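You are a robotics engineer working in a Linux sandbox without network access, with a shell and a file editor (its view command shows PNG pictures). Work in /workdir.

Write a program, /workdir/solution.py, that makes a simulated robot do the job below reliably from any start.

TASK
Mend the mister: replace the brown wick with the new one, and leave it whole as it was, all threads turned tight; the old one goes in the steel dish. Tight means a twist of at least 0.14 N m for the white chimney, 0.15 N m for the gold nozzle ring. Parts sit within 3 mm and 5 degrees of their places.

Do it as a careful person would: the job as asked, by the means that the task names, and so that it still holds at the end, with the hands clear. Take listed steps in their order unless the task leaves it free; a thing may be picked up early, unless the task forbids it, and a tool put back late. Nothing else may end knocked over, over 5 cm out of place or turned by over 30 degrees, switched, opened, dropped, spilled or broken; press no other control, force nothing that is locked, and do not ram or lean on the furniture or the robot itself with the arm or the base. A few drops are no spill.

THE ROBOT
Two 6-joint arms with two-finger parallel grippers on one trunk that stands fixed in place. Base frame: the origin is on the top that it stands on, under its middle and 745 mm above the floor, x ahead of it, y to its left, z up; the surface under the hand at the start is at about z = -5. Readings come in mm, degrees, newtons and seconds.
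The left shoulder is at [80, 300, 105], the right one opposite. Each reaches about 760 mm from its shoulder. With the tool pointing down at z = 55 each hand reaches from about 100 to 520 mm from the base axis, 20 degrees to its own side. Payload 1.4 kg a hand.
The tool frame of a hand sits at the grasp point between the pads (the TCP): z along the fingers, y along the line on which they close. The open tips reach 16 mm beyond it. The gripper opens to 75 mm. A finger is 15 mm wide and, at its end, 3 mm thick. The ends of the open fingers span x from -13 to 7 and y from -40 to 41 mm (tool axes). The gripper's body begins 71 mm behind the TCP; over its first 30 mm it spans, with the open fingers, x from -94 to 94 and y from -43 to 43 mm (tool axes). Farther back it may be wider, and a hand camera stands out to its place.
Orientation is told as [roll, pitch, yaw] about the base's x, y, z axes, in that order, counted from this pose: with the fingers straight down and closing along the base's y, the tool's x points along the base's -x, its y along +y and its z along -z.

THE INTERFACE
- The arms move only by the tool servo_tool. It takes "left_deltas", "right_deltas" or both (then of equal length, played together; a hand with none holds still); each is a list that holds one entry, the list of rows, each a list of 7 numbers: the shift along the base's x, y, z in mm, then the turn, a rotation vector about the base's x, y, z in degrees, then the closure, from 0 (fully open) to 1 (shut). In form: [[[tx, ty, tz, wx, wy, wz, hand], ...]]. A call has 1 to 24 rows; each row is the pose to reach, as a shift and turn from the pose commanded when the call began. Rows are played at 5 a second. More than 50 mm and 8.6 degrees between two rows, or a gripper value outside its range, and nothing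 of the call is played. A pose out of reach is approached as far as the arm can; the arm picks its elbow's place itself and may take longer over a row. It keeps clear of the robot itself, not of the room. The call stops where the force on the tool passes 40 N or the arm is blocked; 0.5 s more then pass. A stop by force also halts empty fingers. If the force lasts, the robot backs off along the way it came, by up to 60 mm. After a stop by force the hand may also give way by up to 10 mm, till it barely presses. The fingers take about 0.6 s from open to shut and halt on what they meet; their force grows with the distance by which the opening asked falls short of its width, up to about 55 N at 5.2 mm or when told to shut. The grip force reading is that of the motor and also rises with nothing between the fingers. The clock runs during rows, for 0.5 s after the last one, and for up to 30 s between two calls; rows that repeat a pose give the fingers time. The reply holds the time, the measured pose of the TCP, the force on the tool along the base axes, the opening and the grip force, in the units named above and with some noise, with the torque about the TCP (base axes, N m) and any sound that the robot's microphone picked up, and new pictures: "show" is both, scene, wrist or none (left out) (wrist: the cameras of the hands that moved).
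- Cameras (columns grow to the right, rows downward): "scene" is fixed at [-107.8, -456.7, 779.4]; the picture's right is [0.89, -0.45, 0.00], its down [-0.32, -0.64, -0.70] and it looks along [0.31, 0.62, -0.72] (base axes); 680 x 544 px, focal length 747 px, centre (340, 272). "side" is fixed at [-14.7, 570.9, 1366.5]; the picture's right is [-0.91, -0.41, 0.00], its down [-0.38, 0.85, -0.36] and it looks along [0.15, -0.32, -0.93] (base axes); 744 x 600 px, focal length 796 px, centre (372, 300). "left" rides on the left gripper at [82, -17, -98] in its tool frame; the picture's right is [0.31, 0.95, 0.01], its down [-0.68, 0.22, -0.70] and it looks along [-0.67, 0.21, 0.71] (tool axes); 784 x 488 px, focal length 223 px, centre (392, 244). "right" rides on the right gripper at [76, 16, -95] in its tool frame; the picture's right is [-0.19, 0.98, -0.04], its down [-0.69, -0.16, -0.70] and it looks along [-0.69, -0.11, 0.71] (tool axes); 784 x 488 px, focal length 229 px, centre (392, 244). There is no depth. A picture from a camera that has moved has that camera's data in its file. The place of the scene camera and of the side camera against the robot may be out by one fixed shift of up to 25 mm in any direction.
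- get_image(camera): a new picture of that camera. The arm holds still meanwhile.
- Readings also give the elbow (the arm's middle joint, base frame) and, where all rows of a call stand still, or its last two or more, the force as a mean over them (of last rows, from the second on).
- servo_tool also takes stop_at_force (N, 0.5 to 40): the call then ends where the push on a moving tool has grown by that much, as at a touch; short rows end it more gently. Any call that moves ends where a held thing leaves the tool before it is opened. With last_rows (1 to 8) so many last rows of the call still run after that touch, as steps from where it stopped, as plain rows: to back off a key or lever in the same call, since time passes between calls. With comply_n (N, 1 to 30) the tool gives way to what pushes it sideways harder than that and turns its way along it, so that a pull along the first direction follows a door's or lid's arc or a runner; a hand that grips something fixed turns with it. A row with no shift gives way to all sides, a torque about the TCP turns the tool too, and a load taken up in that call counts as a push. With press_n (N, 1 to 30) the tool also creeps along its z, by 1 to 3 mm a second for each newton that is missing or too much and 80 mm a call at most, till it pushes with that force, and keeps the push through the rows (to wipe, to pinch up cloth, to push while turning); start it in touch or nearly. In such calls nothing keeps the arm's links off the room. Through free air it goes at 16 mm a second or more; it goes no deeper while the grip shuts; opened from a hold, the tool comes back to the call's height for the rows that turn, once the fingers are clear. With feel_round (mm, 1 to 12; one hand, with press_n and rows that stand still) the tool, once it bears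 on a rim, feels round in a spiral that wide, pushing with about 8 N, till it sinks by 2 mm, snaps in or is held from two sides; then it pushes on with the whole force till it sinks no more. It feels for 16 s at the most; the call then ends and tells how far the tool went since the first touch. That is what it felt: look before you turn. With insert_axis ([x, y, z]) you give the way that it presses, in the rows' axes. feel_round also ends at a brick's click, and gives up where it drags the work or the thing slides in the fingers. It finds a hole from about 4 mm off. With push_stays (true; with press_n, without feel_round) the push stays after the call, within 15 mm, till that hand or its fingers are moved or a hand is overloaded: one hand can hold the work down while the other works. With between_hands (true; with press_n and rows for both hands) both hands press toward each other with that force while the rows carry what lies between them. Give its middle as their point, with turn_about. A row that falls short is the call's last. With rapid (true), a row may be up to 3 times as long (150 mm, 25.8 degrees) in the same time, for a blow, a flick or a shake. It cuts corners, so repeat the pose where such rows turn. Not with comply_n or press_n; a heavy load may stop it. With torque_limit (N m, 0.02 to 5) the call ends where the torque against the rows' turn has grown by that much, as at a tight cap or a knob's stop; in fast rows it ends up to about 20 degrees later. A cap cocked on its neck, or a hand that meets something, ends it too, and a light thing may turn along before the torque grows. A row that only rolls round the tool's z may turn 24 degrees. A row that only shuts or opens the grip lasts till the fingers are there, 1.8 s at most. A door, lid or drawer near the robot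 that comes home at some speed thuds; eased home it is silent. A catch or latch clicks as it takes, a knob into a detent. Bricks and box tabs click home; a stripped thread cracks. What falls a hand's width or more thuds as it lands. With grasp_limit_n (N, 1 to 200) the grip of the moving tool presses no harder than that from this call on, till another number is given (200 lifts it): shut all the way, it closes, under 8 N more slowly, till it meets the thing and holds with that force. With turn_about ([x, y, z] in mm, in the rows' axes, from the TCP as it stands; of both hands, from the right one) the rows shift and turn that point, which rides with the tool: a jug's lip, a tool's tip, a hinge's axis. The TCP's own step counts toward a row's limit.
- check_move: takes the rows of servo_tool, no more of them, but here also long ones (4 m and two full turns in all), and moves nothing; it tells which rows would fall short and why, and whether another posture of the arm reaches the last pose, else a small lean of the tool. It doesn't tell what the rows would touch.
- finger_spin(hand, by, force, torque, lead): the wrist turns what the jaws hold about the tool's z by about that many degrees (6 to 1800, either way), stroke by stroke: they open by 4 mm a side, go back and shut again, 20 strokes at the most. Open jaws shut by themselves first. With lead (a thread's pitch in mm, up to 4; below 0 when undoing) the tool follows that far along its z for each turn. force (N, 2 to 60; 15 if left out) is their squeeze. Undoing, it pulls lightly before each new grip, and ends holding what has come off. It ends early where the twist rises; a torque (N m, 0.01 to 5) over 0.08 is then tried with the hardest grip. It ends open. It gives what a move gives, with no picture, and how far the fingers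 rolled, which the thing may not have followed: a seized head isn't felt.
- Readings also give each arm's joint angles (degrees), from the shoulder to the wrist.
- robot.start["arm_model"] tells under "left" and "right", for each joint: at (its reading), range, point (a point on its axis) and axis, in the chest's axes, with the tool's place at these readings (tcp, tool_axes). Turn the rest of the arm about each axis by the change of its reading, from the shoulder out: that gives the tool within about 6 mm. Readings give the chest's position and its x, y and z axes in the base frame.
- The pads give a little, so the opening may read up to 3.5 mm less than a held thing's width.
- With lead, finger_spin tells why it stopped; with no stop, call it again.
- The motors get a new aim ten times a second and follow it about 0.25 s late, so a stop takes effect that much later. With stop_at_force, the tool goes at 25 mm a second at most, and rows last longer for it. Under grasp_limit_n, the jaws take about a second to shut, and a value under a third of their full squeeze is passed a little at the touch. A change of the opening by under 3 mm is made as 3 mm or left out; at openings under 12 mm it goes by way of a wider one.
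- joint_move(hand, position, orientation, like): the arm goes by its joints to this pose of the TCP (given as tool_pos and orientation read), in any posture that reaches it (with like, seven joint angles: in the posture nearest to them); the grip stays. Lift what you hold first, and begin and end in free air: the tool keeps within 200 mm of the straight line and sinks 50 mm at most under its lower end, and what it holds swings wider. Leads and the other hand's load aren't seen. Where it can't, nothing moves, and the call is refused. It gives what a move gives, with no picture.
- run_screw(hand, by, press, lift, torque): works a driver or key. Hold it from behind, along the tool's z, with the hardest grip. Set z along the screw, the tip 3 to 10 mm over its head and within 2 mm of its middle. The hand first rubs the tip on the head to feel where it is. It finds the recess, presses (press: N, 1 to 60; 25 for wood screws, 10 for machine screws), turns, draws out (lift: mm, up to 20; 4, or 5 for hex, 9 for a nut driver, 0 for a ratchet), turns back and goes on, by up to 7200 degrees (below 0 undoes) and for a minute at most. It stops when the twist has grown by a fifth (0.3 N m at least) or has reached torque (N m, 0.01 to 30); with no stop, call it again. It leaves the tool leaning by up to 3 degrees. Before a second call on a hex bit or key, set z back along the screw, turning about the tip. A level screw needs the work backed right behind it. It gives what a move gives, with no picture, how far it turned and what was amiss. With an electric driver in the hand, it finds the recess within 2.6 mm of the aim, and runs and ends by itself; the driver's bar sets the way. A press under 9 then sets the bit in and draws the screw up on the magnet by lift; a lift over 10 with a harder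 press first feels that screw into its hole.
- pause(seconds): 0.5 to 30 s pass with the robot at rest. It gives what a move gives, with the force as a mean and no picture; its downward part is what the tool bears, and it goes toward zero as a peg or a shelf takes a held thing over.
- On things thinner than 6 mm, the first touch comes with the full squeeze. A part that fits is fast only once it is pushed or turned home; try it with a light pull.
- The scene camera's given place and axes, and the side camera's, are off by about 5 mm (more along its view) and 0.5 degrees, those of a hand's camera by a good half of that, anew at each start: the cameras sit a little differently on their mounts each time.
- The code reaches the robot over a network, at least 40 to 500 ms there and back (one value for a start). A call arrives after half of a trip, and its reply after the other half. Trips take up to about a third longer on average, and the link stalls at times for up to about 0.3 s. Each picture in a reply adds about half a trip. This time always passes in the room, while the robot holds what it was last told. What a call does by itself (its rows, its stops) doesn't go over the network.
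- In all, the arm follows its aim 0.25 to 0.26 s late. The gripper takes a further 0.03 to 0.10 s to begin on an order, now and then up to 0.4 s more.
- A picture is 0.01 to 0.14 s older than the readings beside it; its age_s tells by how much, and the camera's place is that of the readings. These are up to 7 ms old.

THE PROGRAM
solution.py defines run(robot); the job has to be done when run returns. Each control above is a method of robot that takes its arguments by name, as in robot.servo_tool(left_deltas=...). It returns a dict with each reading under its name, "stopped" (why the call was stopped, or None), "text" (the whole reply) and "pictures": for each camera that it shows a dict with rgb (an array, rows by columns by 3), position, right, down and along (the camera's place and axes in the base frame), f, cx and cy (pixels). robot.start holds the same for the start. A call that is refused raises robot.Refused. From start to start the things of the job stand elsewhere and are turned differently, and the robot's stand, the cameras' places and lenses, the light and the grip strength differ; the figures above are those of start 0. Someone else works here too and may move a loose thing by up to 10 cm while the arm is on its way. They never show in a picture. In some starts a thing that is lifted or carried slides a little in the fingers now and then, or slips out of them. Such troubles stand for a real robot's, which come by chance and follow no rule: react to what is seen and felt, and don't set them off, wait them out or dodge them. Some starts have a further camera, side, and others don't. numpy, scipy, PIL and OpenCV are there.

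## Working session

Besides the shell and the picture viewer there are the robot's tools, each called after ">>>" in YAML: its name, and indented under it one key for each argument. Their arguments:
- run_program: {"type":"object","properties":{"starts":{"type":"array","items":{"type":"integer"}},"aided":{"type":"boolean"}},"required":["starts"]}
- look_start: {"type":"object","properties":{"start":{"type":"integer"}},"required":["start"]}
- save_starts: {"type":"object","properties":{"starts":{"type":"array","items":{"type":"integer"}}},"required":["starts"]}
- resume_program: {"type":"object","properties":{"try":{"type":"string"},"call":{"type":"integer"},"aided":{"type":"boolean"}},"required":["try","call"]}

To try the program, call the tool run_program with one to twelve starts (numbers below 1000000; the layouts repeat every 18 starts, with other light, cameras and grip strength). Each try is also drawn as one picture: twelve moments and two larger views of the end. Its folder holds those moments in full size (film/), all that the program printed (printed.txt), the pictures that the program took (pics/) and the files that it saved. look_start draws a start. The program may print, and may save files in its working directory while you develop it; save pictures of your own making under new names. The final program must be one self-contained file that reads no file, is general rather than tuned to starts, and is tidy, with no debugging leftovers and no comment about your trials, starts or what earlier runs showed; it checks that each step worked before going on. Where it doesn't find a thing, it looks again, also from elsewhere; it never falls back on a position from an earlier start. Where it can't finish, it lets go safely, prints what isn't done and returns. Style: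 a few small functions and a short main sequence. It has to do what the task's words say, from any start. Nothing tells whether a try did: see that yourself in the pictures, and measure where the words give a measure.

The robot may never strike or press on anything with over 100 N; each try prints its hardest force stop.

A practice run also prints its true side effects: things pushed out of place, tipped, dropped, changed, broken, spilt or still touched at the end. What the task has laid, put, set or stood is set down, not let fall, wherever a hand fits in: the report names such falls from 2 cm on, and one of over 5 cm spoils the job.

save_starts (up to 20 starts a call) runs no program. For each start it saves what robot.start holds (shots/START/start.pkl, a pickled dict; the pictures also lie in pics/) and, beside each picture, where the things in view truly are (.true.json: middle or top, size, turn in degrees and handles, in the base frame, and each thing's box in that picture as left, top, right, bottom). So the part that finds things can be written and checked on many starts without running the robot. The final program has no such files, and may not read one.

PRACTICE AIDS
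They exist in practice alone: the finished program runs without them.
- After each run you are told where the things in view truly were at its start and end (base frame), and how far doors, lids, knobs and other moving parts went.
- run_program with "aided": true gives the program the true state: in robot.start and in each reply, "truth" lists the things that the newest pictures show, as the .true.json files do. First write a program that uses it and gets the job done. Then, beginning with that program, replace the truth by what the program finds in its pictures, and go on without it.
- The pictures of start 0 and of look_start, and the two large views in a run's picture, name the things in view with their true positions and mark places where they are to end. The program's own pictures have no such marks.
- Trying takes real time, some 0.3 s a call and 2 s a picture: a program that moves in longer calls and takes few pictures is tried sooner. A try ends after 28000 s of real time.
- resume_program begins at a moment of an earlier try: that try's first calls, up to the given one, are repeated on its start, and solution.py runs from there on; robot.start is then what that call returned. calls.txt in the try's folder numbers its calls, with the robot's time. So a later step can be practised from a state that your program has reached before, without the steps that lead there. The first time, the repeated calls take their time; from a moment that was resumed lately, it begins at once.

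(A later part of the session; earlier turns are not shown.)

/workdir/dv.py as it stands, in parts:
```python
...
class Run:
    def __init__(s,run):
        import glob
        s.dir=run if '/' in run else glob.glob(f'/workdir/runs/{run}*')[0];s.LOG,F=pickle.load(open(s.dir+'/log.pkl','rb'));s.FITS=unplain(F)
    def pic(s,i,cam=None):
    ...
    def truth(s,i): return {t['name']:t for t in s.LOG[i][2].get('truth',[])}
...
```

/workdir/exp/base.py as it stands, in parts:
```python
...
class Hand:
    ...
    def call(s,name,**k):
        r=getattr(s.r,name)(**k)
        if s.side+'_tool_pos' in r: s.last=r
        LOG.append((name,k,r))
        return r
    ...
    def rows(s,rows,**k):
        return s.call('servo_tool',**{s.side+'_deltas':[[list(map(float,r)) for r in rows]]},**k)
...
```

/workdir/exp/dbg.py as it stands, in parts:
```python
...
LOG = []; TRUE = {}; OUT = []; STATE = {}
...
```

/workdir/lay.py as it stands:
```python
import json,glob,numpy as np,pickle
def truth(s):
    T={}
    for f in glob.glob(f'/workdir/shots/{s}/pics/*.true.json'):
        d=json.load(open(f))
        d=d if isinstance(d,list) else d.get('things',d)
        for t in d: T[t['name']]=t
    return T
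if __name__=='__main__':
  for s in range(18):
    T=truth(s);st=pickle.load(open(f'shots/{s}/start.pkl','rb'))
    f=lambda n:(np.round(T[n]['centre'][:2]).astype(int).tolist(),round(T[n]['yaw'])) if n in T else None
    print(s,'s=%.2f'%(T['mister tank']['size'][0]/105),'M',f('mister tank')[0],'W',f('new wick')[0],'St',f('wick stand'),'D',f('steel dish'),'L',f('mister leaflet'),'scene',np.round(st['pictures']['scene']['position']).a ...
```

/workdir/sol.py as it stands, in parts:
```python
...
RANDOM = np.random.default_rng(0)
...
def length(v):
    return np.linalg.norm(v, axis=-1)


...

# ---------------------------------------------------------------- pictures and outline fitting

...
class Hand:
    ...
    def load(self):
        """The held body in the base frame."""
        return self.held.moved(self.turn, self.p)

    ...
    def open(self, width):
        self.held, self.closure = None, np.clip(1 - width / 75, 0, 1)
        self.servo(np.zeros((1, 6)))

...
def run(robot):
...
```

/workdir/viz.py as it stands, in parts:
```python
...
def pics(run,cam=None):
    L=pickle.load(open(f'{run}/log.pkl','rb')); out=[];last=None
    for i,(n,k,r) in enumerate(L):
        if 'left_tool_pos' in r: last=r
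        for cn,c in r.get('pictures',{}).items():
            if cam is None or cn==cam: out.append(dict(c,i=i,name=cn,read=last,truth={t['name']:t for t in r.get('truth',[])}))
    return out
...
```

>>> run_program:
  starts: [0,3,4,8,11,17]
  aided: true

```text
start 0: the program ran to its end; ended at 443 s after 186 calls; force stops 0; side effects: none; picture: runs/016_start0/film.png
truly, at the start (base frame, mm): mister tank middle [179.0, 45.0, 25.0], turned -55.0 degrees; new wick middle [131.0, -126.0, 36.0], turned 101.0 degrees; wooden cover middle [179.0, 45.0, 76.0], turned -55.0 degrees; white chimney middle [179.0, 45.0, 83.0], turned -55.0 degrees; gold nozzle ring middle [179.0, 45.0, 119.0], turned -55.0 degrees; mist dish top [289.0, 498.0, -1.0], turned -84.0 degrees; mister leaflet middle [515.0, 155.0, 128.0], turned -93.0 degrees; steel dish middle [289.0, 498.0, 6.0], turned -84.0 degrees; wick stand middle [112.0, -118.0, 11.0], turned -109.0 degrees
truly, at the end (base frame, mm): mister tank middle [174.0, 57.0, 25.0], turned -55.0 degrees; new wick middle [131.0, -126.0, 36.0], turned 101.0 degrees; wooden cover middle [175.0, 56.0, 76.0], turned -55.0 degrees; white chimney middle [174.0, 57.0, 83.0], turned -55.0 degrees; gold nozzle ring middle [308.0, 25.0, 2.0], turned -162.0 degrees; mist dish top [289.0, 498.0, -1.0], turned -84.0 degrees; mister leaflet middle [515.0, 155.0, 128.0], turned -93.0 degrees; wick stand middle [112.0, -118.0, 11.0], turned -109.0 degrees; steel dish middle [289.0, 498.0, 6.0], turned -84.0 degrees
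The mister is not mended: the cover was not found.
[' cover at [1']  186   442 END cpu 64 pics 44

start 3: the program ran to its end; ended at 1052 s after 665 calls; force stops 0; side effects: none; picture: runs/016_start3/film.png
truly, at the start (base frame, mm): mister tank middle [202.0, 157.0, 32.0], turned -68.0 degrees; new wick middle [151.0, -194.0, 45.0], turned 158.0 degrees; wooden cover middle [202.0, 157.0, 90.0], turned -68.0 degrees; white chimney middle [202.0, 157.0, 98.0], turned -68.0 degrees; gold nozzle ring middle [202.0, 157.0, 139.0], turned -68.0 degrees; mist dish top [171.0, 442.0, 3.0], turned -81.0 degrees; mister leaflet middle [431.0, 157.0, 131.0], turned -92.0 degrees; steel dish middle [171.0, 442.0, 10.0], turned -81.0 degrees; wick stand middle [170.0, -186.0, 16.0], turned -79.0 degrees
truly, at the end (base frame, mm): mister tank middle [204.0, 162.0, 32.0], turned 92.0 degrees; new wick middle [204.0, 161.0, 48.0], turned 124.0 degrees; wooden cover middle [204.0, 161.0, 90.0], turned -81.0 degrees; white chimney middle [204.0, 162.0, 98.0], turned -40.0 degrees; gold nozzle ring middle [204.0, 162.0, 139.0], turned 108.0 degrees; brown wick middle [180.0, 435.0, 8.0], turned 26.0 degrees; mist dish top [171.0, 444.0, 3.0], turned -81.0 degrees; wick stand middle [170.0, -186.0, 16.0], turned -79.0 degrees; mister leaflet middle [431.0, 157.0, 131.0], turned -92.0 degrees; steel dish middle [171.0, 444.0, 10.0], turned -81.0 degrees
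[]  665  1052 END cpu 83 pics 82

start 4: the program ran to its end; ended at 1020 s after 596 calls; force stops 0; side effects: none; picture: runs/016_start4/film.png
truly, at the start (base frame, mm): mister tank middle [140.0, -49.0, 30.0], turned -86.0 degrees; new wick middle [213.0, -210.0, 43.0], turned -36.0 degrees; wooden cover middle [140.0, -49.0, 86.0], turned -86.0 degrees; white chimney middle [140.0, -49.0, 93.0], turned -86.0 degrees; gold nozzle ring middle [140.0, -49.0, 132.0], turned -86.0 degrees; mist dish top [184.0, 400.0, 2.0], turned -99.0 degrees; mister leaflet middle [487.0, 91.0, 130.0], turned -101.0 degrees; wick stand middle [198.0, -227.0, 15.0], turned -95.0 degrees; steel dish middle [184.0, 400.0, 8.0], turned -99.0 degrees
truly, at the end (base frame, mm): mister tank middle [139.0, -51.0, 30.0], turned -91.0 degrees; new wick middle [139.0, -52.0, 46.0], turned 71.0 degrees; wooden cover middle [139.0, -52.0, 86.0], turned -135.0 degrees; white chimney middle [139.0, -51.0, 93.0], turned -146.0 degrees; gold nozzle ring middle [139.0, -51.0, 132.0], turned -162.0 degrees; brown wick middle [218.0, 394.0, 7.0], turned -175.0 degrees; mist dish top [184.0, 401.0, 2.0], turned -99.0 degrees; mister leaflet middle [487.0, 91.0, 130.0], turned -101.0 degrees; wick stand middle [198.0, -227.0, 15.0], turned -95.0 degrees; steel dish middle [184.0, 401.0, 8.0], turned -99.0 degrees
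[]  596  1020 END cpu 92 pics 82

start 8: the program ran to its end; ended at 658 s after 295 calls; force stops 0; side effects: none; picture: runs/016_start8/film.png
truly, at the start (base frame, mm): mister tank middle [112.0, 81.0, 28.0], turned -130.0 degrees; new wick middle [-39.0, -88.0, 39.0], turned 15.0 degrees; wooden cover middle [112.0, 81.0, 81.0], turned -130.0 degrees; white chimney middle [112.0, 81.0, 88.0], turned -130.0 degrees; gold nozzle ring middle [112.0, 81.0, 126.0], turned -130.0 degrees; mist dish top [211.0, 494.0, 0.0], turned -133.0 degrees; steel dish middle [211.0, 494.0, 7.0], turned -133.0 degrees; mister leaflet middle [314.0, 3.0, 129.0], turned -117.0 degrees; wick stand middle [-43.0, -111.0, 12.0], turned -106.0 degrees
truly, at the end (base frame, mm): mister tank middle [112.0, 82.0, 28.0], turned -128.0 degrees; new wick middle [-39.0, -88.0, 39.0], turned 15.0 degrees; black mist head middle [103.0, -45.0, 8.0], turned -147.0 degrees; wooden cover middle [196.0, 191.0, 35.0], turned 173.0 degrees; white chimney middle [258.0, 299.0, 37.0], turned -160.0 degrees; gold nozzle ring middle [320.0, 360.0, 3.0], turned -157.0 degrees; brown wick middle [216.0, 506.0, 5.0], turned -175.0 degrees; mist dish top [211.0, 495.0, 0.0], turned -133.0 degrees; mister leaflet middle [314.0, 3.0, 129.0], turned -117.0 degrees; wick stand middle [-43.0, -111.0, 12.0], turned -106.0 degrees; steel dish middle [211.0, 495.0, 7.0], turned -133.0 degrees
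The mister is not mended: the left arm has no free way.
[]  295   658 END cpu 78 pics 48

start 11: the program ran to its end; ended at 757 s after 452 calls; force stops 0; side effects: none; picture: runs/016_start11/film.png
truly, at the start (base frame, mm): mister tank middle [193.0, 202.0, 27.0], turned -145.0 degrees; new wick middle [26.0, 136.0, 39.0], turned -176.0 degrees; wooden cover middle [193.0, 202.0, 81.0], turned -145.0 degrees; white chimney middle [193.0, 202.0, 88.0], turned -145.0 degrees; gold nozzle ring middle [193.0, 202.0, 126.0], turned -145.0 degrees; mist dish top [628.0, 164.0, -1.0], turned -169.0 degrees; mister leaflet middle [376.0, -90.0, 128.0], turned -176.0 degrees; steel dish middle [628.0, 164.0, 6.0], turned -169.0 degrees; wick stand middle [11.0, 118.0, 12.0], turned -160.0 degrees
truly, at the end (base frame, mm): mister tank middle [192.0, 202.0, 27.0], turned -144.0 degrees; new wick middle [191.0, 202.0, 42.0], turned 25.0 degrees; wooden cover middle [387.0, 199.0, 34.0], turned -135.0 degrees; white chimney middle [192.0, 202.0, 94.0], turned 21.0 degrees; gold nozzle ring middle [223.0, 82.0, 3.0], turned 125.0 degrees; brown wick middle [620.0, 159.0, 4.0], turned -52.0 degrees; mist dish top [630.0, 166.0, -1.0], turned -169.0 degrees; mister leaflet middle [376.0, -90.0, 128.0], turned -176.0 degrees; steel dish middle [630.0, 166.0, 6.0], turned -169.0 degrees
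The mister is not mended: row 1 steps farther than a row can; nothing moved.
[]  451   757 END cpu 72 pics 63

start 17: the program ran to its end; ended at 1309 s after 678 calls; force stops 0; side effects: none; picture: runs/016_start17/film.png
truly, at the start (base frame, mm): mister tank middle [170.0, -44.0, 27.0], turned 74.0 degrees; new wick middle [52.0, 119.0, 40.0], turned 101.0 degrees; wooden cover middle [170.0, -44.0, 83.0], turned 74.0 degrees; white chimney middle [170.0, -44.0, 91.0], turned 74.0 degrees; gold nozzle ring middle [170.0, -44.0, 131.0], turned 74.0 degrees; mist dish top [192.0, -467.0, -2.0], turned 76.0 degrees; steel dish middle [192.0, -467.0, 5.0], turned 76.0 degrees; wick stand middle [52.0, 119.0, 11.0], turned 97.0 degrees
truly, at the end (base frame, mm): mister tank middle [170.0, -45.0, 27.0], turned 73.0 degrees; new wick middle [170.0, -45.0, 43.0], turned 80.0 degrees; black mist head middle [170.0, -46.0, 73.0], turned 82.0 degrees; wooden cover middle [170.0, -45.0, 83.0], turned 61.0 degrees; white chimney middle [170.0, -45.0, 91.0], turned -113.0 degrees; gold nozzle ring middle [170.0, -45.0, 131.0], turned 152.0 degrees; brown wick middle [199.0, -476.0, 3.0], turned 144.0 degrees; mist dish top [190.0, -469.0, -2.0], turned 76.0 degrees; steel dish middle [190.0, -469.0, 5.0], turned 76.0 degrees
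[]  678  1309 END cpu 101 pics 90
```

```bash
cd /workdir && sed -n '/take_off cover/,$p' runs/016_start0/dbg.txt | cut -c1-230 | head -60; echo; grep -n "pull_off\|SLIP" runs/016_start0/dbg.txt | cut -c1-200
```

```text
 120   286 take_off cover ==========
 123   291    fit_thing mister r0 0.84 moved 2.4 at [184.2  48.6  29.4] T[179.  45.  25.] t0 y-55.0
 125   296    reach_for q [ 63. -13. 118.  50.  87.  -6.] tilt 25 gap 73
 126   296    fit_thing mister r0 0.83 moved 3.2 at [187.1  47.7  30.1] T[179.  45.  25.] t0 y-55.0
 129   300    clasp True F[-0.9 -1.1  1. ] Tz0.04 w32.9 miss [ 0.2 -0.7 -0.5]
 130   302       ! stopped in row 5 (left hand): the held thing left the tool; the commanded pose is now the measured one | 
 130   302 find_dropped SLIP cover at [184.6  54.2  97.2]
 134   308    sits cover False [0.38, 0.76] off [-5.3  7.1  1.9] lean 1.1
 140   319    meet_part False at [148.5 103.5  -1.4] best 1.00  | T[175.  56.  76.] t0 y-55.0
 142   323    meet_part False at [  46.5 -145.5   -1.4] best 1.00  | T[175.  56.  76.] t0 y-55.0
 146   331    meet_part False at [100.5 -22.5  -1.4] best 1.00  | T[175.  56.  76.] t0 y-55.0
 148   335    meet_part False at [ 10.5 169.5  -1.4] best 1.00  | T[175.  56.  76.] t0 y-55.0
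 153   348    meet_part False at [-76.5 -22.5  -1.4] best 1.00  | T[175.  56.  76.] t0 y-55.0
 155   354    meet_part False at [-7.5 88.5 -1.4] best 1.00  | T[175.  56.  76.] t0 y-55.0
 159   364    meet_part False at [106.5  73.5  -1.4] best 0.84  | T[175.  56.  76.] t0 y-55.0
 161   369    meet_part False at [130.5 280.5  -1.4] best 0.83  | T[175.  56.  76.] t0 y-55.0
 165   379    meet_part False at [268.5 100.5  -1.4] best 0.76  | T[175.  56.  76.] t0 y-55.0
 167   383    meet_part False at [166.5 166.5  -1.4] best 0.76  | T[175.  56.  76.] t0 y-55.0
 172   399    meet_part False at [ -19.5 -316.5   -1.4] best 0.69  | T[175.  56.  76.] t0 y-55.0
 174   403    meet_part False at [ -46.5 -133.5   -1.4] best 0.56  | T[175.  56.  76.] t0 y-55.0
 180   423    meet_part False at [ 58.5 -67.5  -1.4] best 0.56  | T[175.  56.  76.] t0 y-55.0
 183   433    meet_part False at [214.5 442.5  -1.4] best 0.56  | T[175.  56.  76.] t0 y-55.0
 183   433 give_up FAILED File "solution.py", line 1590, in working
    find_dropped(worker)
    ~~~~~~~~~~~~^^^^^^^^
  File "solution.py", line 1705, in w
    r = f(*a, **k)
  File "solution.py", line 1545, in find_dropped
    find_loose(hand, shape, lost.middle)
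    ~~~~~~~~~~^^^^^^^^^^^^^^^^^^^^^^^^^^
  File "solution.py", line 1530, in find_loose
    search(shape.name, hand, look_round(hand, [], targets), propose, lambda spot: meet_part(hand, shape, spot - 8 * UP))
    ~~~~~~^^^^^^^^^^^^^^^^^^^^^^^^^^^^^^^^^^^^^^^^^^^^^^^^^^^^^^^^^^^^^^^^^^^^^^^^^^^^^^^^^^^^^^^^^^^^^^^^^^^^^^^^^^^^^^
  File "solution.py", line 965, in search
    raise Failed(f"the {name} was not found")
<run_path>.Failed: the cover was not found

 186   442 END

35: 109   267    pull_off True 0.92 dz -0.7
44: 130   302 find_dropped SLIP cover at [184.6  54.2  97.2]
```

```bash
cd /workdir && sed -n '/put_back wick/,$p' runs/016_start8/dbg.txt | cut -c1-230 | head -40; echo; tail -32 runs/016_start11/dbg.txt | cut -c1-200
```

```text
 291   649 put_back wick ==========
 292   651 give_up FAILED le "solution.py", line 1705, in w
    r = f(*a, **k)
  File "solution.py", line 1634, in put_back
    take(worker, name, True)
    ~~~~^^^^^^^^^^^^^^^^^^^^
  File "solution.py", line 1273, in take
    if clasp(hand, name, reach_for(hand, name, for_mister)):
                         ~~~~~~~~~^^^^^^^^^^^^^^^^^^^^^^^^
  File "solution.py", line 1705, in w
    r = f(*a, **k)
  File "solution.py", line 1221, in reach_for
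    _, turn, _, held = ways[hand.travel([way[2] for way in ways])]
                            ~~~~~~~~~~~^^^^^^^^^^^^^^^^^^^^^^^^^^
  File "solution.py", line 766, in travel
    raise Failed(f"the {self.side} arm has no free way")
<run_path>.Failed: the left arm has no free way

 295   658 END

 396   677    lower 18.5(0.5)+1 15.8(0.6)+1 13.8(0.6)+1 11.7(0.3)+1 9.2(0.7)+2 5.1(0.1)+0 2.2(0.5)+1 -0.0(1.0)+4 -0.4(1.4)+15 0.5(0.1)+1
 400   682    sits mist head True [0.74, 0.92] off [ 0.3  1.  -0.5] lean 2.5
 400   682 put_back chimney ==========
 403   687    fit_thing chimney r0 0.79 moved 2.1 at [270.8 121.2  43.8] T[284. 127.  37.] t0 y20.0
 405   691    reach_for q [ 47.  10. 113.  56.  90. -43.] tilt 0 gap 29
 406   691    fit_thing chimney r0 0.80 moved 0.4 at [270.7 121.   43.5] T[284. 127.  37.] t0 y20.0
 408   694    clasp True F[-2.   2.   0.2] Tz0.01 w38.2 miss [ 0.3  0.3 -1.1]
 409   696    pull_off True 
 411   699    fit_held chimney [0.92, 0.93] tool [ -0.2   0.3 -11. ] ax [ 0.2 -0.6] world [181.9 198.3 151.1] T[195. 201. 144.] t1 y100.0
 411   699    fit_thing mister r0 0.84 moved 0.5 at [179.3 198.3  34.3] T[191. 201.  27.] t0 y-144.0
 418   707    fit_held chimney [0.92, 0.92] tool [ -0.2   0.3 -10.9] ax [ 0.  -0.6] world [179.2 198.2 138.9] T[192. 201. 132.] t0 y101.0
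 418   707    fit_thing mister r0 0.85 moved 0.9 at [179.4 199.2  34.1] T[191. 201.  27.] t0 y-144.0
 434   726    lower 33.1(1.9)+0 29.7(1.2)+1 26.3(1.3)+0 22.8(1.2)-0 16.8(1.5)-0 6.2(0.6)+0 3.2(0.3)+0 2.8(0.5)+11 3.6(1.2)+3 3.9(1.4)+1
 439   733    fit_thing mister r0 0.75 moved 2.7 at [178.8 196.6  34.8] T[191. 201.  27.] t0 y-144.0
 443   738    clasp True F[0.1 0.3 0.2] Tz0.03 w38.3 miss [-0.5 -0.2 -0.2]
 445   743    spin -80 16 F[ 0.  -3.5 15.3] Tz0.08 w38.2 tip [178.3 198.2  69.5]
 448   750 give_up FAILED 
  File "solution.py", line 673, in play
    stopped = self.servo(np.c_[p[i + 1:i + 25] - p[i], rotvec(turn[i + 1:i + 25] @ turn[i].T)], **options)
  File "solution.py", line 648, in servo
    self.note(self.robot.servo_tool(**{f"{self.side}_deltas": [rows]}, **options))
              ~~~~~~~~~~~~~~~~~~~~~^^^^^^^^^^^^^^^^^^^^^^^^^^^^^^^^^^^^^^^^^^^^^^
  File "solution.py", line 1695, in f
    r = getattr(s.r, n)(**k); s.keep(n, k, r); return r
           ~~~~~~~~~~~~^^
Refused: row 1 steps farther than a row can; nothing moved

 451   757 END
```

```bash
cd /workdir && cat > t4.py <<'E'
from dv import *
np.set_printoptions(precision=1,suppress=True,linewidth=200)
r=Run(sys.argv[1])
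for i in range(int(sys.argv[2]),int(sys.argv[3])+1):
    n,k,a=r.LOG[i]
    if n!='servo_tool': print(i,n);continue
    s='left' if 'left_deltas' in k else 'right';rows=np.array(k[s+'_deltas'][0])
    print(i,len(rows),rows[-1],{x:y for x,y in k.items() if 'deltas' not in x},np.array(a[s+'_tool_pos']),np.array(a[s+'_orientation']),np.delete(a[s+'_joint angles'],2),'F',np.array(a[s+'_ft_force']),a[s+'_ft_torque'][2],a[s+'_width'],(a['stopped'] or '')[:60])
E
python3 t4.py 016_start11 443 449; grep -n "spin\|pull_off\|clasp" runs/016_start3/dbg.txt | sed -n '1,200p' | cut -c1-110 | awk 'NR>0' | grep -v clasp | head -120
```

```text
443 2 [0. 0. 0. 0. 0. 0. 1.] {'grasp_limit_n': 200} [189.7 189.1  77.7] [  2.4  -4.5 -69.9] [ 46.8 -17.9 129.8  63.   90.4 -23. ] F [0.1 0.3 0.2] 0.03 38.3 
444 3 [0. 0. 0. 0. 0. 0. 1.] {'press_n': 16} [188.2 190.3  75.4] [  2.3  -4.2 -69.9] [ 46.8 -17.9 130.4  62.8  90.5 -23. ] F [ 0.6 -2.9 23.5] 0.02 38.3 
445 13 [ -4.5   1.    1.1   4.   -2.9 -80.7   1. ] {'press_n': 16, 'torque_limit': 0.14} [188.4 188.6  79.8] [   4.5    0.  -150.1] [ 55.6 -29.4 136.8  68.1  89.7 -94.5] F [ 0.  -3.5 15.3] 0.08 38.2 
446 1 [0.  0.  0.  0.  0.  0.  0.1] {} [187.  190.8  77. ] [   4.     0.1 -150.4] [ 55.5 -29.5 137.4  68.1  89.7 -94.9] F [-0.2 -0.5  0.9] 0.04 66.2 
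447 2 [ 1.8 -4.3  6.7  0.1  0.1 -0.   0.1] {} [190.3 185.2  82.7] [   4.4    0.1 -150.8] [ 55.8 -28.5 135.6  68.5  89.7 -95. ] F [-0.9  1.1 -2. ] -0.03 66.2 
448 24 [  2.6   5.3  -3.2  -9.9   5.6 178.    0.1] {} [191.3 189.2  80.6] [-2.7 -4.3 26.3] [ 29.9 -21.5 131.5  65.4  92.   56. ] F [ 1.  -0.3  0.6] 0.0 66.2 
449 1 [0. 0. 0. 0. 0. 0. 0.] {} [191.1 189.1  80. ] [-2.4 -3.9 27.4] [ 29.8 -21.1 131.4  65.6  92.   57. ] F [-1.6  0.8 -0.7] -0.05 75.0 
19:  41   120    spin 175 12 F[ 0.5  0.5 11.5] Tz-0.03 w31.6 tip [193.7 156.6 134.7]
22:  52   139    spin 175 12 F[ 1.5  3.2 10.4] Tz-0.05 w32.0 tip [194.5 156.8 134.9]
25:  61   157    spin 175 12 F[1.4 0.7 9.7] Tz-0.03 w32.6 tip [194.5 157.1 134.6]
28:  70   174    spin 175 12 F[ 1.1 -0.1  8.6] Tz-0.07 w32.6 tip [194.6 157.4 134.6]
31:  80   192    spin 175 12 F[ 1.6  0.8 12.8] Tz-0.04 w32.6 tip [195.2 157.2 134.7]
34:  90   210    spin 175 12 F[-0.1 -1.1  9.3] Tz-0.07 w31.6 tip [194.1 156.7 134.1]
35:  96   216    pull_off True 0.84 dz -0.4
43: 122   253    pull_off True 
51: 149   291    spin 175 16 F[ 3.5 -0.7 16.6] Tz-0.04 w40.8 tip [194.7 158.   69.1]
54: 160   311    spin 175 16 F[ 3.4  5.2 16.7] Tz-0.09 w41.1 tip [193.4 157.4  70. ]
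57: 168   327    spin 175 16 F[ 1.1  2.  15.1] Tz-0.11 w41.5 tip [194.  157.6  69.4]
60: 182   349    spin 175 16 F[ 1.7  2.1 16.4] Tz-0.05 w41.1 tip [193.4 157.5  69.1]
63: 195   370    spin 175 16 F[ 2.9  0.3 14.7] Tz-0.09 w40.8 tip [194.4 157.8  69.4]
66: 204   388    spin 175 16 F[ 1.5 -1.  15.2] Tz-0.91 w40.5 tip [185.7 157.1  67.5]
67: 212   397    pull_off True 0.79 dz -0.2
79: 235   433    pull_off True 
87: 259   465    pull_off True 
98: 291   513    pull_off True 
110: 330   561    pull_off True 
124: 369   607    pull_off True 
135: 405   653    spin -175 16 F[1.6 1.7 2.1] Tz-0.06 w41.1 tip [196.  161.3  68. ]
138: 414   665    spin -2 20 F[ 0.1  2.7 16.8] Tz0.06 w41.5 tip [196.3 161.7  67.4]
139: 415   666    spin -5 20 F[ 1.9  4.7 17. ] Tz0.03 w41.5 tip [196.3 161.5  67.2]
140: 416   667    spin -5 20 F[-0.3  3.  18.4] Tz0.06 w41.5 tip [196.4 161.8  66.9]
141: 417   668    spin -5 20 F[ 1.9  2.4 21.8] Tz0.04 w41.5 tip [196.3 161.8  66.9]
142: 418   669    spin -5 20 F[ 2.4  3.1 19. ] Tz0.08 w41.5 tip [196.4 161.8  67.1]
143: 419   670    spin -5 20 F[ 0.8  2.1 20.5] Tz0.08 w41.5 tip [196.4 161.7  67.1]
144: 420   671    spin -5 20 F[ 1.3  2.6 20.5] Tz0.11 w41.5 tip [196.4 161.7  67.2]
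145: 421   672    spin -5 20 F[ 1.5  1.3 20.8] Tz0.04 w41.5 tip [196.3 161.7  67.2]
146: 422   673    spin -5 20 F[ 0.1  1.4 19.6] Tz0.03 w41.5 tip [196.5 161.8  67.2]
149: 442   698    spin -175 16 F[-3.8 -2.6 15.9] Tz0.05 w41.5 tip [197.  163.8  66.7]
152: 455   725    spin -175 16 F[-3.6 -2.6 16.7] Tz0.09 w41.5 tip [197.2 163.9  66. ]
155: 466   752    spin -175 16 F[-2.7 -1.2 16.2] Tz0.09 w41.1 tip [197.6 164.6  66.4]
158: 480   782    spin -175 16 F[ 2.4 -1.8 15.7] Tz0.08 w40.5 tip [196.  163.2  66.1]
162: 491   802    spin -175 16 F[ 2.2 -0.3  4.5] Tz-0.06 w40.5 tip [195.  162.9  68.1]
165: 501   814    spin -2 20 F[-0.1  1.4 19.3] Tz0.18 w41.5 tip [196.  163.   66.3]
166: 502   815    spin -5 20 F[-0.3  4.7 18.1] Tz0.20 w41.5 tip [196.  162.8  66.5]
167: 503   816    spin -2 20 F[ 1.   4.1 20.4] Tz0.24 w41.5 tip [195.9 162.8  65.8]
168: 504   817    spin -2 20 F[ 4.1  7.  22.3] Tz0.24 w41.5 tip [195.8 162.6  66.3]
169: 505   818    spin -2 20 F[ 3.3  4.1 21. ] Tz0.27 w41.5 tip [196.  162.6  66.4]
170: 506   819    spin -2 20 F[ 1.   3.5 22.4] Tz0.24 w41.5 tip [196.2 162.7  66.6]
171: 507   820    spin -2 20 F[-1.6  5.1 18.1] Tz0.51 w41.5 tip [196.3 162.6  66.9]
178: 523   840    pull_off True 
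189: 568   897    pull_off True 
197: 600   938    spin -175 12 F[-0.8 -1.2 11.9] Tz0.04 w31.6 tip [198.8 164.2 133.2]
200: 614   961    spin -175 12 F[-3.  -1.5 11.1] Tz0.01 w31.6 tip [198.4 163.4 133.5]
203: 625   985    spin -175 12 F[-1.4 -0.2 13.9] Tz0.01 w31.6 tip [199.2 164.3 134. ]
206: 638  1012    spin -175 12 F[-0.3 -1.4 14.4] Tz0.06 w31.6 tip [198.6 163.8 132.9]
210: 647  1030    spin -175 12 F[1.6 0.5 2. ] Tz-0.08 w32.0 tip [195.9 162.5 135.1]
213: 656  1040    spin -2 16 F[-0.6  4.8 12.7] Tz0.30 w32.3 tip [195.9 160.9 134.1]
214: 657  1041    spin -2 16 F[ 0.6  4.7 16.6] Tz0.33 w32.3 tip [195.9 161.1 133.9]
215: 658  1042    spin -2 16 F[ 0.4  4.9 14.9] Tz0.30 w32.3 tip [196.  161.1 134. ]
216: 659  1043    spin -2 16 F[-0.2  4.9 16.6] Tz0.33 w32.6 tip [196.2 161.2 133.8]
217: 660  1044    spin -2 16 F[-1.3  4.2 17.4] Tz0.37 w32.6 tip [196.1 161.4 133.7]
```

```bash
cd /workdir && cat > replay.py <<'E'
"""Replay a debug run's replies through sol.py up to call N (or the first differing call); returns the frames there."""
import sys,pickle,glob,inspect
import sol
from sol import *
np.set_printoptions(precision=1,suppress=True,linewidth=200)
class Halt(BaseException): pass
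class Replay:
    Refused=KeyError
    def __init__(s,run,stop):
        s.LOG=pickle.load(open(glob.glob(f'/workdir/runs/{run}')[0]+'/log.pkl','rb'))[0];s.i=0;s.stop=stop;s.start=s.get(0)
    def get(s,i):
        r=dict(s.LOG[i][2]);r['pictures']={k:dict(c,rgb=cv2.imdecode(c['png'],1)) for k,c in r.get('pictures',{}).items()};return r
    def __getattr__(s,n):
        def f(**k):
            s.i+=1;a=s.LOG[s.i] if s.i<len(s.LOG) else (None,{});d=[x for x in k if 'deltas' in x]
            same=a[0]==n and all(x in a[1] and np.shape(k[x])==np.shape(a[1][x]) and np.abs(np.array(k[x])-a[1][x]).max()<0.5 for x in d)
            if s.i>s.stop or not same:
                print('halt at',s.i,'same',same);s.call=k;s.frames={f.function:dict(f.frame.f_locals) for f in inspect.stack()};raise Halt()
            return s.get(s.i)
        return f
def replay(run,stop=1e9):
    r=Replay(run,stop);sol.RANDOM.bit_generator.state=np.random.default_rng(0).bit_generator.state
    try: sol.run(r)
    except Halt: pass
    return r
E
python3 - <<'E'
from replay import *
r=replay('016_start11');print(list(r.frames),np.array(list(r.call.values())[0]))
f=r.frames['play'];print(np.array(f['aims']),f['steps'],f['i'])
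E
```

```text
halt at 449 same False
['f', 'servo', 'play', 'spin', 'regrip', 'screw_down', 'put_back', 'run', 'replay', '<module>'] [[[ -38.5   18.7  -15.6    8.4    2.8  -28.7    0.1]
  [ -60.    46.1  -23.7   17.     6.2  -57.7    0.1]
  [ -63.8   72.8  -25.2   26.2   10.5  -86.8    0.1]
  [ -53.4   90.7  -21.7   36.4   16.2 -115.3    0.1]
  [ -35.6   94.9  -15.7   48.5   24.1 -142.8    0.1]
  [ -18.1   84.9   -9.5  -61.4  -34.1  162.4    0.1]
  [  -7.1   63.9   -5.1  -57.6  -36.1  130.7    0.1]
  [  -5.7   37.9   -4.   -54.4  -38.8   99.     0.1]
  [ -13.3   12.4   -6.4  -51.8  -42.2   67.3    0.1]
  [ -26.6   -8.5  -11.8  -49.7  -46.5   35.9    0.1]
  [ -19.4   -1.8  -12.8  -49.   -46.4   41.     0.1]
  [ -20.1   -1.   -12.7  -48.9  -44.2   45.9    0.1]
  [ -20.5   -0.4  -12.   -48.8  -41.9   50.8    0.1]
  [ -20.5   -0.4  -12.   -48.8  -41.9   50.8    0.1]]]
[[  55.8  -28.4  135.5   69.    89.8  -94.6]
 [  55.9  -27.   134.7   67.1   90.1  -87.1]
 [  55.5  -25.7  134.    66.5   90.1  -79.8]
 [  55.1  -24.5  133.3   65.8   90.2  -72.8]
 [  54.5  -23.3  132.6   65.2   90.2  -65.9]
 [  53.8  -22.1  131.9   64.7   90.3  -59.3]
 [  52.9  -21.1  131.3   64.2   90.4  -52.8]
 [  51.8  -20.1  130.7   63.8   90.5  -46.4]
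 [  50.7  -19.2  130.1   63.5   90.5  -40.1]
 [  49.4  -18.4  129.5   63.2   90.6  -33.9]
 [  48.1  -17.8  129.1   62.9   90.7  -27.8]
 [  46.7  -17.2  128.7   62.7   90.8  -21.8]
 [  45.2  -16.8  128.4   62.6   90.9  -15.8]
 [  43.7  -16.4  128.2   62.5   91.    -9.9]
 [  42.2  -16.3  128.    62.5   91.1   -4. ]
 [  40.7  -16.2  128.    62.5   91.2    1.9]
 [  39.2  -16.5  128.4   62.9   91.3    7.8]
 [  37.7  -16.7  128.6   63.7   91.4   13.8]
 [  36.2  -17.   128.8   63.8   91.4   19.7]
 [  34.8  -17.5  129.1   64.    91.5   25.7]
 [  33.4  -18.   129.5   64.2   91.6   31.7]
 [  32.   -18.7  129.9   64.5   91.6   37.8]
 [  30.8  -19.4  130.4   64.9   91.7   44. ]
 [  29.6  -20.3  131.    65.2   91.8   50.3]
 [  28.6  -21.3  131.6   65.7   91.8   56.7]
 [ 144.2  -26.1  173.2   86.5  142.4 -116.5]
 [ 139.7  -28.6  173.2   86.5  142.8 -116.5]
 [ 134.5  -34.1  170.6   86.5  142.  -116.5]] [0.9 0.9 0.9 0.9 0.9 0.9 0.9 0.9 0.9 0.9 0.9 0.9 0.9 0.9 0.9 0.9 0.9 0.9 0.9 0.9 0.9 0.9 0.9 0.9 9.4 0.6 1.2] 24
```

```bash
cd /workdir && python3 t4.py 016_start3 201 212; cat > t5.py <<'E'
from dv import *
r=Run(sys.argv[1]);last=None
for i in range(len(r.LOG)):
    T=r.truth(i)
    if 'mister tank' in T:
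        x=' '.join('%s%s y%s'%(n.split()[-1][:4],[int(v) for v in T[n]['centre']],int(T[n]['yaw'])) for n in ('mister tank','white chimney','gold nozzle ring') if n in T)
        if T['mister tank']['yaw']!=last or len(sys.argv)>2: print(i,x)
        last=T['mister tank']['yaw']
E
python3 t5.py 016_start3
```

```text
201 get_image
202 2 [0. 0. 0. 0. 0. 0. 1.] {'grasp_limit_n': 200} [201.5 153.3  89.7] [   1.8    0.2 -135.6] [ 58.7 -15.1 125.7  67.7  90.6 -76.9] F [-2.1 -0.3  0.6] 0.05 41.5 
203 3 [0. 0. 0. 0. 0. 0. 1.] {'press_n': 16} [200.5 154.5  87. ] [   1.9    0.2 -135.9] [ 58.7 -15.5 126.7  67.   90.6 -77.2] F [-2.1 -4.8 22.9] 0.09 41.5 
204 24 [  2.2   2.7  -3.8  -5.7  -0.7 175.1   1. ] {'press_n': 16} [195.2 152.9  85.2] [-0.8 -1.2 33.4] [ 36.2 -13.9 125.6  67.1  90.9  69.6] F [ 1.5 -1.  15.2] -0.91 40.5 
205 2 [ 0.4 -0.3 11.8 -0.1 -0.1 -0.   1. ] {} [204.5 156.2  91. ] [-0.5 -3.7 38.8] [ 35.8 -14.  124.   68.5  93.4  74.5] F [ 0.3 -0.8 -0.8] -0.02 40.5 
206 3 [-9.4 -3.1  4.3 -1.7  1.8 -5.4  1. ] {} [199.1 154.6  94.1] [-0.7 -2.3 34.8] [ 36.  -14.2 123.6  69.1  92.   70.8] F [ 1.6 -0.7 -1.5] 0.0 40.5 
207 2 [-4.  -1.6  1.2 -0.7  0.9 -1.4  1. ] {} [198.6 153.3  95.8] [-0.9 -2.4 33.4] [ 36.5 -14.1 123.2  69.3  91.9  69.9] F [ 1.1  3.  -2. ] 0.03 40.5 
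208 2 [-3.6 -0.3 -0.6 -0.6  1.1  0.   1. ] {} [198.1 153.7  95.8] [-1.  -1.9 33.3] [ 36.1 -14.2 123.3  69.3  91.5  69.4] F [3.8 0.4 1. ] 0.03 40.5 
209 2 [-3.3 -0.9 -0.5  0.   0.  -0.8  1. ] {} [197.4 153.3  94.8] [-1.3 -2.5 32.6] [ 36.7 -14.6 123.8  68.7  91.9  69.2] F [5.7 2.5 1. ] 0.02 40.5 
210 2 [-0.5 -1.   1.1 -0.4  1.3  1.6  1. ] {} [197.6 153.2  94.8] [-1.2 -2.2 33.2] [ 36.5 -14.4 123.7  68.8  91.6  69.6] F [ 3.3  4.3 -0.8] 0.0 40.5 
211 get_image
212 12 [-3.1  0.2 53.3 -0.2  1.1  0.2  1. ] {} [180.9 148.8 150.1] [ 0.1  3.2 33.5] [ 36.4 -14.  111.7  83.4  87.1  69.9] F [-2.   1.1 -2.2] 0.0 40.5 
0 tank[202, 157, 32] y-68 chim[202, 157, 98] y-68 ring[202, 157, 139] y-68
204 tank[194, 156, 32] y85 chim[194, 156, 105] y-134 ring[233, 300, 6] y-122
205 tank[205, 161, 32] y90 chim[203, 159, 109] y-128 ring[233, 300, 6] y-122
387 tank[205, 161, 32] y91 chim[205, 161, 105] y16 ring[234, 299, 6] y-122
425 tank[204, 163, 34] y92 chim[203, 165, 106] y-110 ring[234, 299, 6] y-122
```

```bash
cd /workdir && for s in 0 4 8 11 17; do echo == $s; grep "spin [0-9]" runs/016_start$s/dbg.txt | sed 's/.*spin \([0-9]*\) \([0-9]*\) F\[\(.*\)\] Tz\(.*\) w.*tip.* \([0-9.]*\) *\]/\2:\4/' | tr '\n' ' '; echo; grep "pull_off.*dz" runs/016_start$s/dbg.txt; done; python3 t5.py 016_start3 a | awk '$1<=215' | awk '{k=$0; sub(/^[0-9]+ /,"",k); if(k!=p) print; p=k}' | cut -c1-120 | grep -E "^(41|52|61|70|80|90|96|149|160|168|182|195|20[0-9]|21[0-2]) "; python3 t5.py 016_start4 a > o0.txt; for i in $(grep "spin [0-9]" runs/016_start4/dbg.txt | awk '{print $1}'); do grep "^$i " o0.txt; done
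```

```text
== 0
12:-0.06 12:-0.05 12:-0.04 12:-0.03 12:-0.10 12:-0.09 
 109   267    pull_off True 0.92 dz -0.7
== 4
12:-0.06 12:-0.05 12:-0.06 12:-0.12 12:-0.03 12:-0.07 16:-0.06 16:-0.11 16:-0.09 16:-0.08 16:-0.11 16:-0.10 
  98   226    pull_off True 0.83 dz 0.2
 204   405    pull_off True 0.80 dz 0.6
== 8
12:-0.02 12:-0.07 12:0.00 12:-0.07 12:-0.09 12:-0.02 16:-0.05 16:-0.04 16:-0.07 16:-0.05 16:-0.11 16:-0.11 
 114   316    pull_off True 0.84 dz -0.4
 226   536    pull_off True 0.81 dz 0.3
== 11
12:-0.04 12:-0.05 12:-0.05 12:-0.03 12:-0.07 12:-0.06 16:-0.07 16:-0.07 16:-0.13 16:-0.07 16:-0.07 16:-0.07 16:-0.08 16:-0.08 16:-0.09 16:-0.09 16:-0.05 16:-0.10 
  95   231    pull_off True 0.70 dz -1.4
 257   473    pull_off True 0.73 dz 0.3
== 17
12:-0.04 12:-0.03 12:-0.07 12:-0.04 12:-0.06 12:-0.08 16:-0.05 16:-0.03 16:-0.10 16:-0.10 16:-0.13 16:-0.10 
  96   274    pull_off True 0.76 dz -0.3
 200   483    pull_off True 0.75 dz 0.0
41 tank[202, 157, 32] y-68 chim[202, 157, 98] y-68 ring[202, 157, 139] y106
52 tank[202, 157, 32] y-68 chim[202, 157, 98] y-68 ring[202, 157, 140] y-77
61 tank[202, 157, 32] y-68 chim[202, 157, 98] y-68 ring[202, 157, 141] y97
70 tank[202, 157, 32] y-68 chim[202, 157, 98] y-68 ring[202, 157, 142] y-89
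80 tank[202, 157, 32] y-68 chim[202, 157, 98] y-68 ring[202, 157, 142] y84
90 tank[202, 157, 32] y-68 chim[202, 157, 98] y-68 ring[202, 157, 142] y-105
96 tank[202, 157, 32] y-68 chim[202, 157, 98] y-68 ring[203, 158, 174] y-105
149 tank[202, 157, 32] y-68 chim[202, 157, 99] y108 ring[233, 300, 6] y-122
160 tank[202, 157, 32] y-68 chim[202, 157, 101] y-77 ring[233, 300, 6] y-122
168 tank[202, 157, 32] y-68 chim[202, 157, 103] y96 ring[233, 300, 6] y-122
182 tank[202, 157, 32] y-68 chim[202, 157, 104] y-91 ring[233, 300, 6] y-122
195 tank[202, 157, 32] y-68 chim[202, 157, 105] y84 ring[233, 300, 6] y-122
204 tank[194, 156, 32] y85 chim[194, 156, 105] y-134 ring[233, 300, 6] y-122
205 tank[205, 161, 32] y90 chim[203, 159, 109] y-128 ring[233, 300, 6] y-122
206 tank[205, 161, 32] y90 chim[199, 159, 113] y-132 ring[233, 300, 6] y-122
207 tank[205, 161, 32] y90 chim[199, 158, 114] y-133 ring[233, 300, 6] y-122
208 tank[205, 161, 32] y90 chim[199, 158, 115] y-133 ring[233, 300, 6] y-122
209 tank[205, 161, 32] y90 chim[199, 158, 113] y-134 ring[233, 300, 6] y-122
210 tank[205, 161, 32] y90 chim[199, 158, 113] y-133 ring[233, 300, 6] y-122
212 tank[205, 161, 32] y90 chim[182, 153, 169] y-133 ring[233, 300, 6] y-122
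38 tank[140, -49, 30] y-86 chim[140, -49, 93] y-86 ring[140, -49, 133] y85
49 tank[140, -49, 30] y-86 chim[140, -49, 93] y-86 ring[140, -49, 134] y-96
59 tank[140, -49, 30] y-86 chim[140, -49, 93] y-86 ring[140, -49, 135] y83
70 tank[140, -49, 30] y-86 chim[140, -49, 93] y-86 ring[140, -49, 135] y-100
84 tank[140, -49, 30] y-86 chim[140, -49, 93] y-86 ring[140, -49, 135] y75
93 tank[140, -49, 30] y-86 chim[140, -49, 93] y-86 ring[140, -49, 135] y-111
153 tank[140, -49, 30] y-86 chim[140, -49, 95] y85 ring[273, -76, 5] y165
162 tank[139, -49, 31] y-87 chim[139, -50, 96] y-100 ring[273, -76, 5] y165
172 tank[139, -49, 30] y-87 chim[139, -49, 98] y77 ring[273, -76, 5] y165
182 tank[139, -49, 30] y-87 chim[139, -49, 99] y-109 ring[273, -76, 5] y165
191 tank[139, -49, 30] y-87 chim[139, -50, 99] y65 ring[273, -76, 5] y165
200 tank[139, -49, 30] y-87 chim[139, -49, 99] y-123 ring[273, -76, 5] y165
```

```bash
cd /workdir; sed -n '1,/take_off/p' runs/016_start8/dbg.txt | cut -c1-190 | grep -v "fit_offsets [1-5]"; for s in 0 3 4 11 17; do echo == $s; sed -n '1,/take_off/p' runs/016_start$s/dbg.txt | cut -c1-190 | grep -v "fit_offsets [1-5]"; done
```

```text
   2     8    find_leaflet 0.78 [328.  -4.  -5.] 243 T[314.   3. 129.] t0 y-117.0
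   2     8 meet_mister [116.9  64.6  12.4]
  12    47       ! None | left hand out of reach, approached as far as the arm can: row 2 (row 2: the arm would meet the robot's body; short by 20.0 mm and 6.0 degrees)
  15    53    fit_offsets 6 0.84 off [ 0.  -0.5  1.4 -1.1  1.2  3. ] at [115.1  80.5  28.9] s 1.040 misfit 1.5 T[112.  81.  28.] t0 y-130.0 s 1.057
  17    59    find_leaflet 1.12 [316.    2.   -2.5] -117 T[314.   3. 129.] t0 y-117.0
  17    59 meet_stand [ -34.5 -124.5    7.5]
  19    66    fit_thing wick stand r90 0.55 moved 129.9 at [ 27.7 -10.4  40.3] T[-39. -88.  39.] t0 y15.0
  21    72    fit_thing wick stand r0 0.42 moved None at [ 27.7 -10.4  40.3] T[-39. -88.  39.] t0 y15.0
  21    72    fit_thing wick stand r90 0.77 moved 41.4 at [  0.1 -41.3  40.3] T[-39. -88.  39.] t0 y15.0
  23    77    fit_thing wick stand r0 0.49 moved None at [  0.1 -41.3  40.3] T[-39. -88.  39.] t0 y15.0
  23    77    fit_thing wick stand r90 0.61 moved 20.9 at [-19.7 -34.6  40.9] T[-39. -88.  39.] t0 y15.0
  26    90    fit_thing wick stand r0 0.42 moved None at [-19.7 -34.6  40.9] T[-39. -88.  39.] t0 y15.0
  26    90    fit_thing wick stand r90 0.65 moved 70.3 at [39.9  2.6 41.1] T[-39. -88.  39.] t0 y15.0
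  37   121 meet_stand [ 196.5 -136.5    7.5]
  39   126    fit_thing wick stand r90 0.64 moved 31.2 at [ 182.5 -164.3   40. ] T[-39. -88.  39.] t0 y15.0
  41   130    fit_thing wick stand r0 0.76 moved 4.5 at [ 183.6 -160.    39.8] T[-39. -88.  39.] t0 y15.0
  44   168    meet_dish True at [223.5 484.5  18.5]: 0.67 [211.5 487.5  18.5] 45 [162 117] T[211. 494.   7.] t0 y-133.0
  44   168 take_off nozzle ring ==========
== 0
   2     7    find_leaflet 0.80 [538. 158.  -5.] 267 T[515. 155. 128.] t0 y-93.0
   2     7 meet_mister [208.9  61.2 -14.7]
  16    54    fit_offsets 6 0.85 off [-1.2  0.9 -0.9  0.7  0.9 -1.5] at [185.5  49.   28.8] s 0.998 misfit 1.5 T[179.  45.  25.] t0 y-55.0 s 1.000
  18    58    find_leaflet 1.03 [514.  164.   -1.4] -93 T[515. 155. 128.] t0 y-93.0
  18    58 meet_stand [ 118.5 -109.5    8.6]
  20    64    fit_thing wick stand r90 0.87 moved 29.2 at [ 144.3 -123.3   40. ] T[ 131. -126.   36.] t0 y101.0
  22    71    fit_thing wick stand r0 0.94 moved 3.7 at [ 141.3 -125.1   41.3] T[ 131. -126.   36.] t0 y101.0
  24   103    meet_dish True at [301.5 517.5  19.6]: 0.74 [280.5 508.5  19.6] 99 [162 102] T[289. 498.   6.] t0 y-84.0
  24   103 take_off nozzle ring ==========
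== 3
   2     6    find_leaflet 0.76 [424. 134.  -5.] 264 T[431. 157. 131.] t0 y-92.0
   2     6 meet_mister [210.  158.7  -3.5]
  14    42    fit_offsets 6 0.90 off [-0.4 -0.5  1.3  0.8 -1.3 -1.6] at [196.  155.9  33.8] s 1.124 misfit 3.4 T[202. 157.  32.] t0 y-68.0 s 1.133
  17    50    find_leaflet 0.95 [424.  158.   -0.2] -90 T[431. 157. 131.] t0 y-92.0
  17    50 meet_stand [ 169.5 -178.5    9.8]
  19    55    fit_thing wick stand r90 0.87 moved 28.7 at [ 147.3 -196.5   49.2] T[ 151. -194.   45.] t0 y158.0
  21    59    fit_thing wick stand r0 0.94 moved 2.5 at [ 147.6 -198.8   50.2] T[ 151. -194.   45.] t0 y158.0
  23    91    meet_dish True at [163.5 433.5  20.8]: 0.66 [163.5 436.5  20.8] 99 [162 102] T[171. 442.  10.] t0 y-81.0
  23    91 take_off nozzle ring ==========
== 4
   2     7    find_leaflet 0.88 [490.  98.  -5.] 257 T[487.  91. 130.] t0 y-101.0
   2     7 meet_mister [155.9 -41.2 -19.4]
  16    52    fit_offsets 6 0.83 off [-0.8  0.3 -0.2  1.7 -0.2  1.1] at [136.1 -46.3  32.1] s 1.092 misfit 1.4 T[140. -49.  30.] t0 y-86.0 s 1.086
  18    54    find_leaflet 0.96 [484.   86.   -0.9] -103 T[487.  91. 130.] t0 y-101.0
  18    54 meet_stand [ 196.5 -220.5    9.1]
  20    58    fit_thing wick stand r90 1.00 moved 15.1 at [ 207.7 -210.4   44.6] T[ 213. -210.   43.] t0 y-36.0
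  22    64    fit_thing wick stand r0 0.94 moved 1.0 at [ 208.4 -210.6   45.2] T[ 213. -210.   43.] t0 y-36.0
  24    95    meet_dish True at [184.5 403.5  20.1]: 0.64 [190.5 403.5  20.1] 81 [162 117] T[184. 400.   8.] t0 y-99.0
  24    95 take_off nozzle ring ==========
== 11
   2     7    find_leaflet 0.88 [358. -88.  -5.] 183 T[376. -90. 128.] t0 y-176.0
   2     7 meet_mister [179.3 190.7  -3.8]
  15    48    fit_offsets 6 0.80 off [ 0.3  0.8 -1.8  5.2 -0.6 -0.4] at [180.6 200.3  34.5] s 1.051 misfit 1.8 T[193. 202.  27.] t0 y-145.0 s 1.057
  17    53    find_leaflet 0.94 [364.  -88.    2.7] -174 T[376. -90. 128.] t0 y-176.0
  17    53 meet_stand [-13.5 118.5  12.7]
  19    58    fit_thing wick stand r90 0.64 moved 92.8 at [-39.6  29.4  45.8] T[ 26. 136.  39.] t0 y-176.0
  21    63    fit_thing wick stand r0 0.49 moved None at [-39.6  29.4  45.8] T[ 26. 136.  39.] t0 y-176.0
  21    63    fit_thing wick stand r90 0.76 moved 115.2 at [ 15.2 130.7  46.2] T[ 26. 136.  39.] t0 y-176.0
  23    69    fit_thing wick stand r0 0.60 moved 6.0 at [  9.6 132.8  47. ] T[ 26. 136.  39.] t0 y-176.0
  25   102    meet_dish True at [595.5 166.5  23.7]: 0.74 [616.5 166.5  23.7] 9 [138 102] T[628. 164.   6.] t0 y-169.0
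  25   102 take_off nozzle ring ==========
== 17
   2     7    find_leaflet 0.92 [-194. -256.   -5.] 87 
   2     7 meet_mister [187.3 -28.7  -9.1]
  15    54    fit_offsets 6 0.83 off [-0.5  0.6 -0.9  2.   1.1 -3.8] at [167.  -47.2  32.1] s 1.102 misfit 1.2 T[170. -44.  27.] t0 y74.0 s 1.105
  18    64    find_leaflet 0.84 [-224.  -274.    -1.2] 87 T[-215. -272.  127.] t0 y87.0
  18    64 meet_stand [ 49.5 112.5   8.8]
  22    82    fit_thing wick stand r90 0.75 moved 4.6 at [ 50.8 116.8  44.7] T[ 52. 119.  40.] t0 y101.0
  24    88    fit_thing wick stand r0 0.75 moved 3.9 at [ 48.8 119.9  46.2] T[ 52. 119.  40.] t0 y101.0
  26   120    meet_dish False at [-142.5  550.5   19.8]: 0.22 [-73.5 406.5  19.8] 9 [138 117] T[ 192. -467.    5.] t0 y76.0 old
  29   132    meet_dish True at [ 208.5 -442.5   19.8]: 0.76 [ 181.5 -472.5   19.8] 81 [162 117] T[ 192. -467.    5.] t0 y76.0
  29   132 take_off nozzle ring ==========
```

```bash
cd /workdir && cat > jumps.py <<'E'
from dv import *
import glob
for d in sorted(glob.glob('/workdir/runs/'+sys.argv[1]+'*')):
    r=Run(d);last={};tool=None
    for i in range(len(r.LOG)):
        a=r.LOG[i][2]
        if 'left_tool_pos' in a: prev=tool;tool=np.array([a['left_tool_pos'],a['right_tool_pos']])
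        for n,t in r.truth(i).items():
            c=np.array(t['centre'])
            if n in last and n!='mist dish' and length(c-last[n][1])>6 and length(tool-c).min()>62: print(d[-12:],last[n][0],i,n,last[n][1],c,t.get('tilt'))
            last[n]=(i,c)
E
python3 jumps.py 016; python3 - <<'E'
from lay import truth
import numpy as np
print([(round(float(np.hypot(*(np.array(truth(s)['new wick']['centre'])-truth(s)['wick stand']['centre'])[:2]))),truth(s)['new wick'].get('tilt')) for s in range(18)])
E
python3 dv.py 016_start8 18 20 22 25 f 2>&1 | tail -1;  python3 dv.py 016_start8 19 21 23 26 f
```

```text
IndexError: list index out of rangeTraceback (most recent call last):
  File "/workdir/jumps.py", line 9, in <module>
    c=np.array(t['centre'])
               ~^^^^^^^^^^
KeyError: 'centre'
Traceback (most recent call last):
  File "<stdin>", line 3, in <module>
KeyError: 'wick stand'
```

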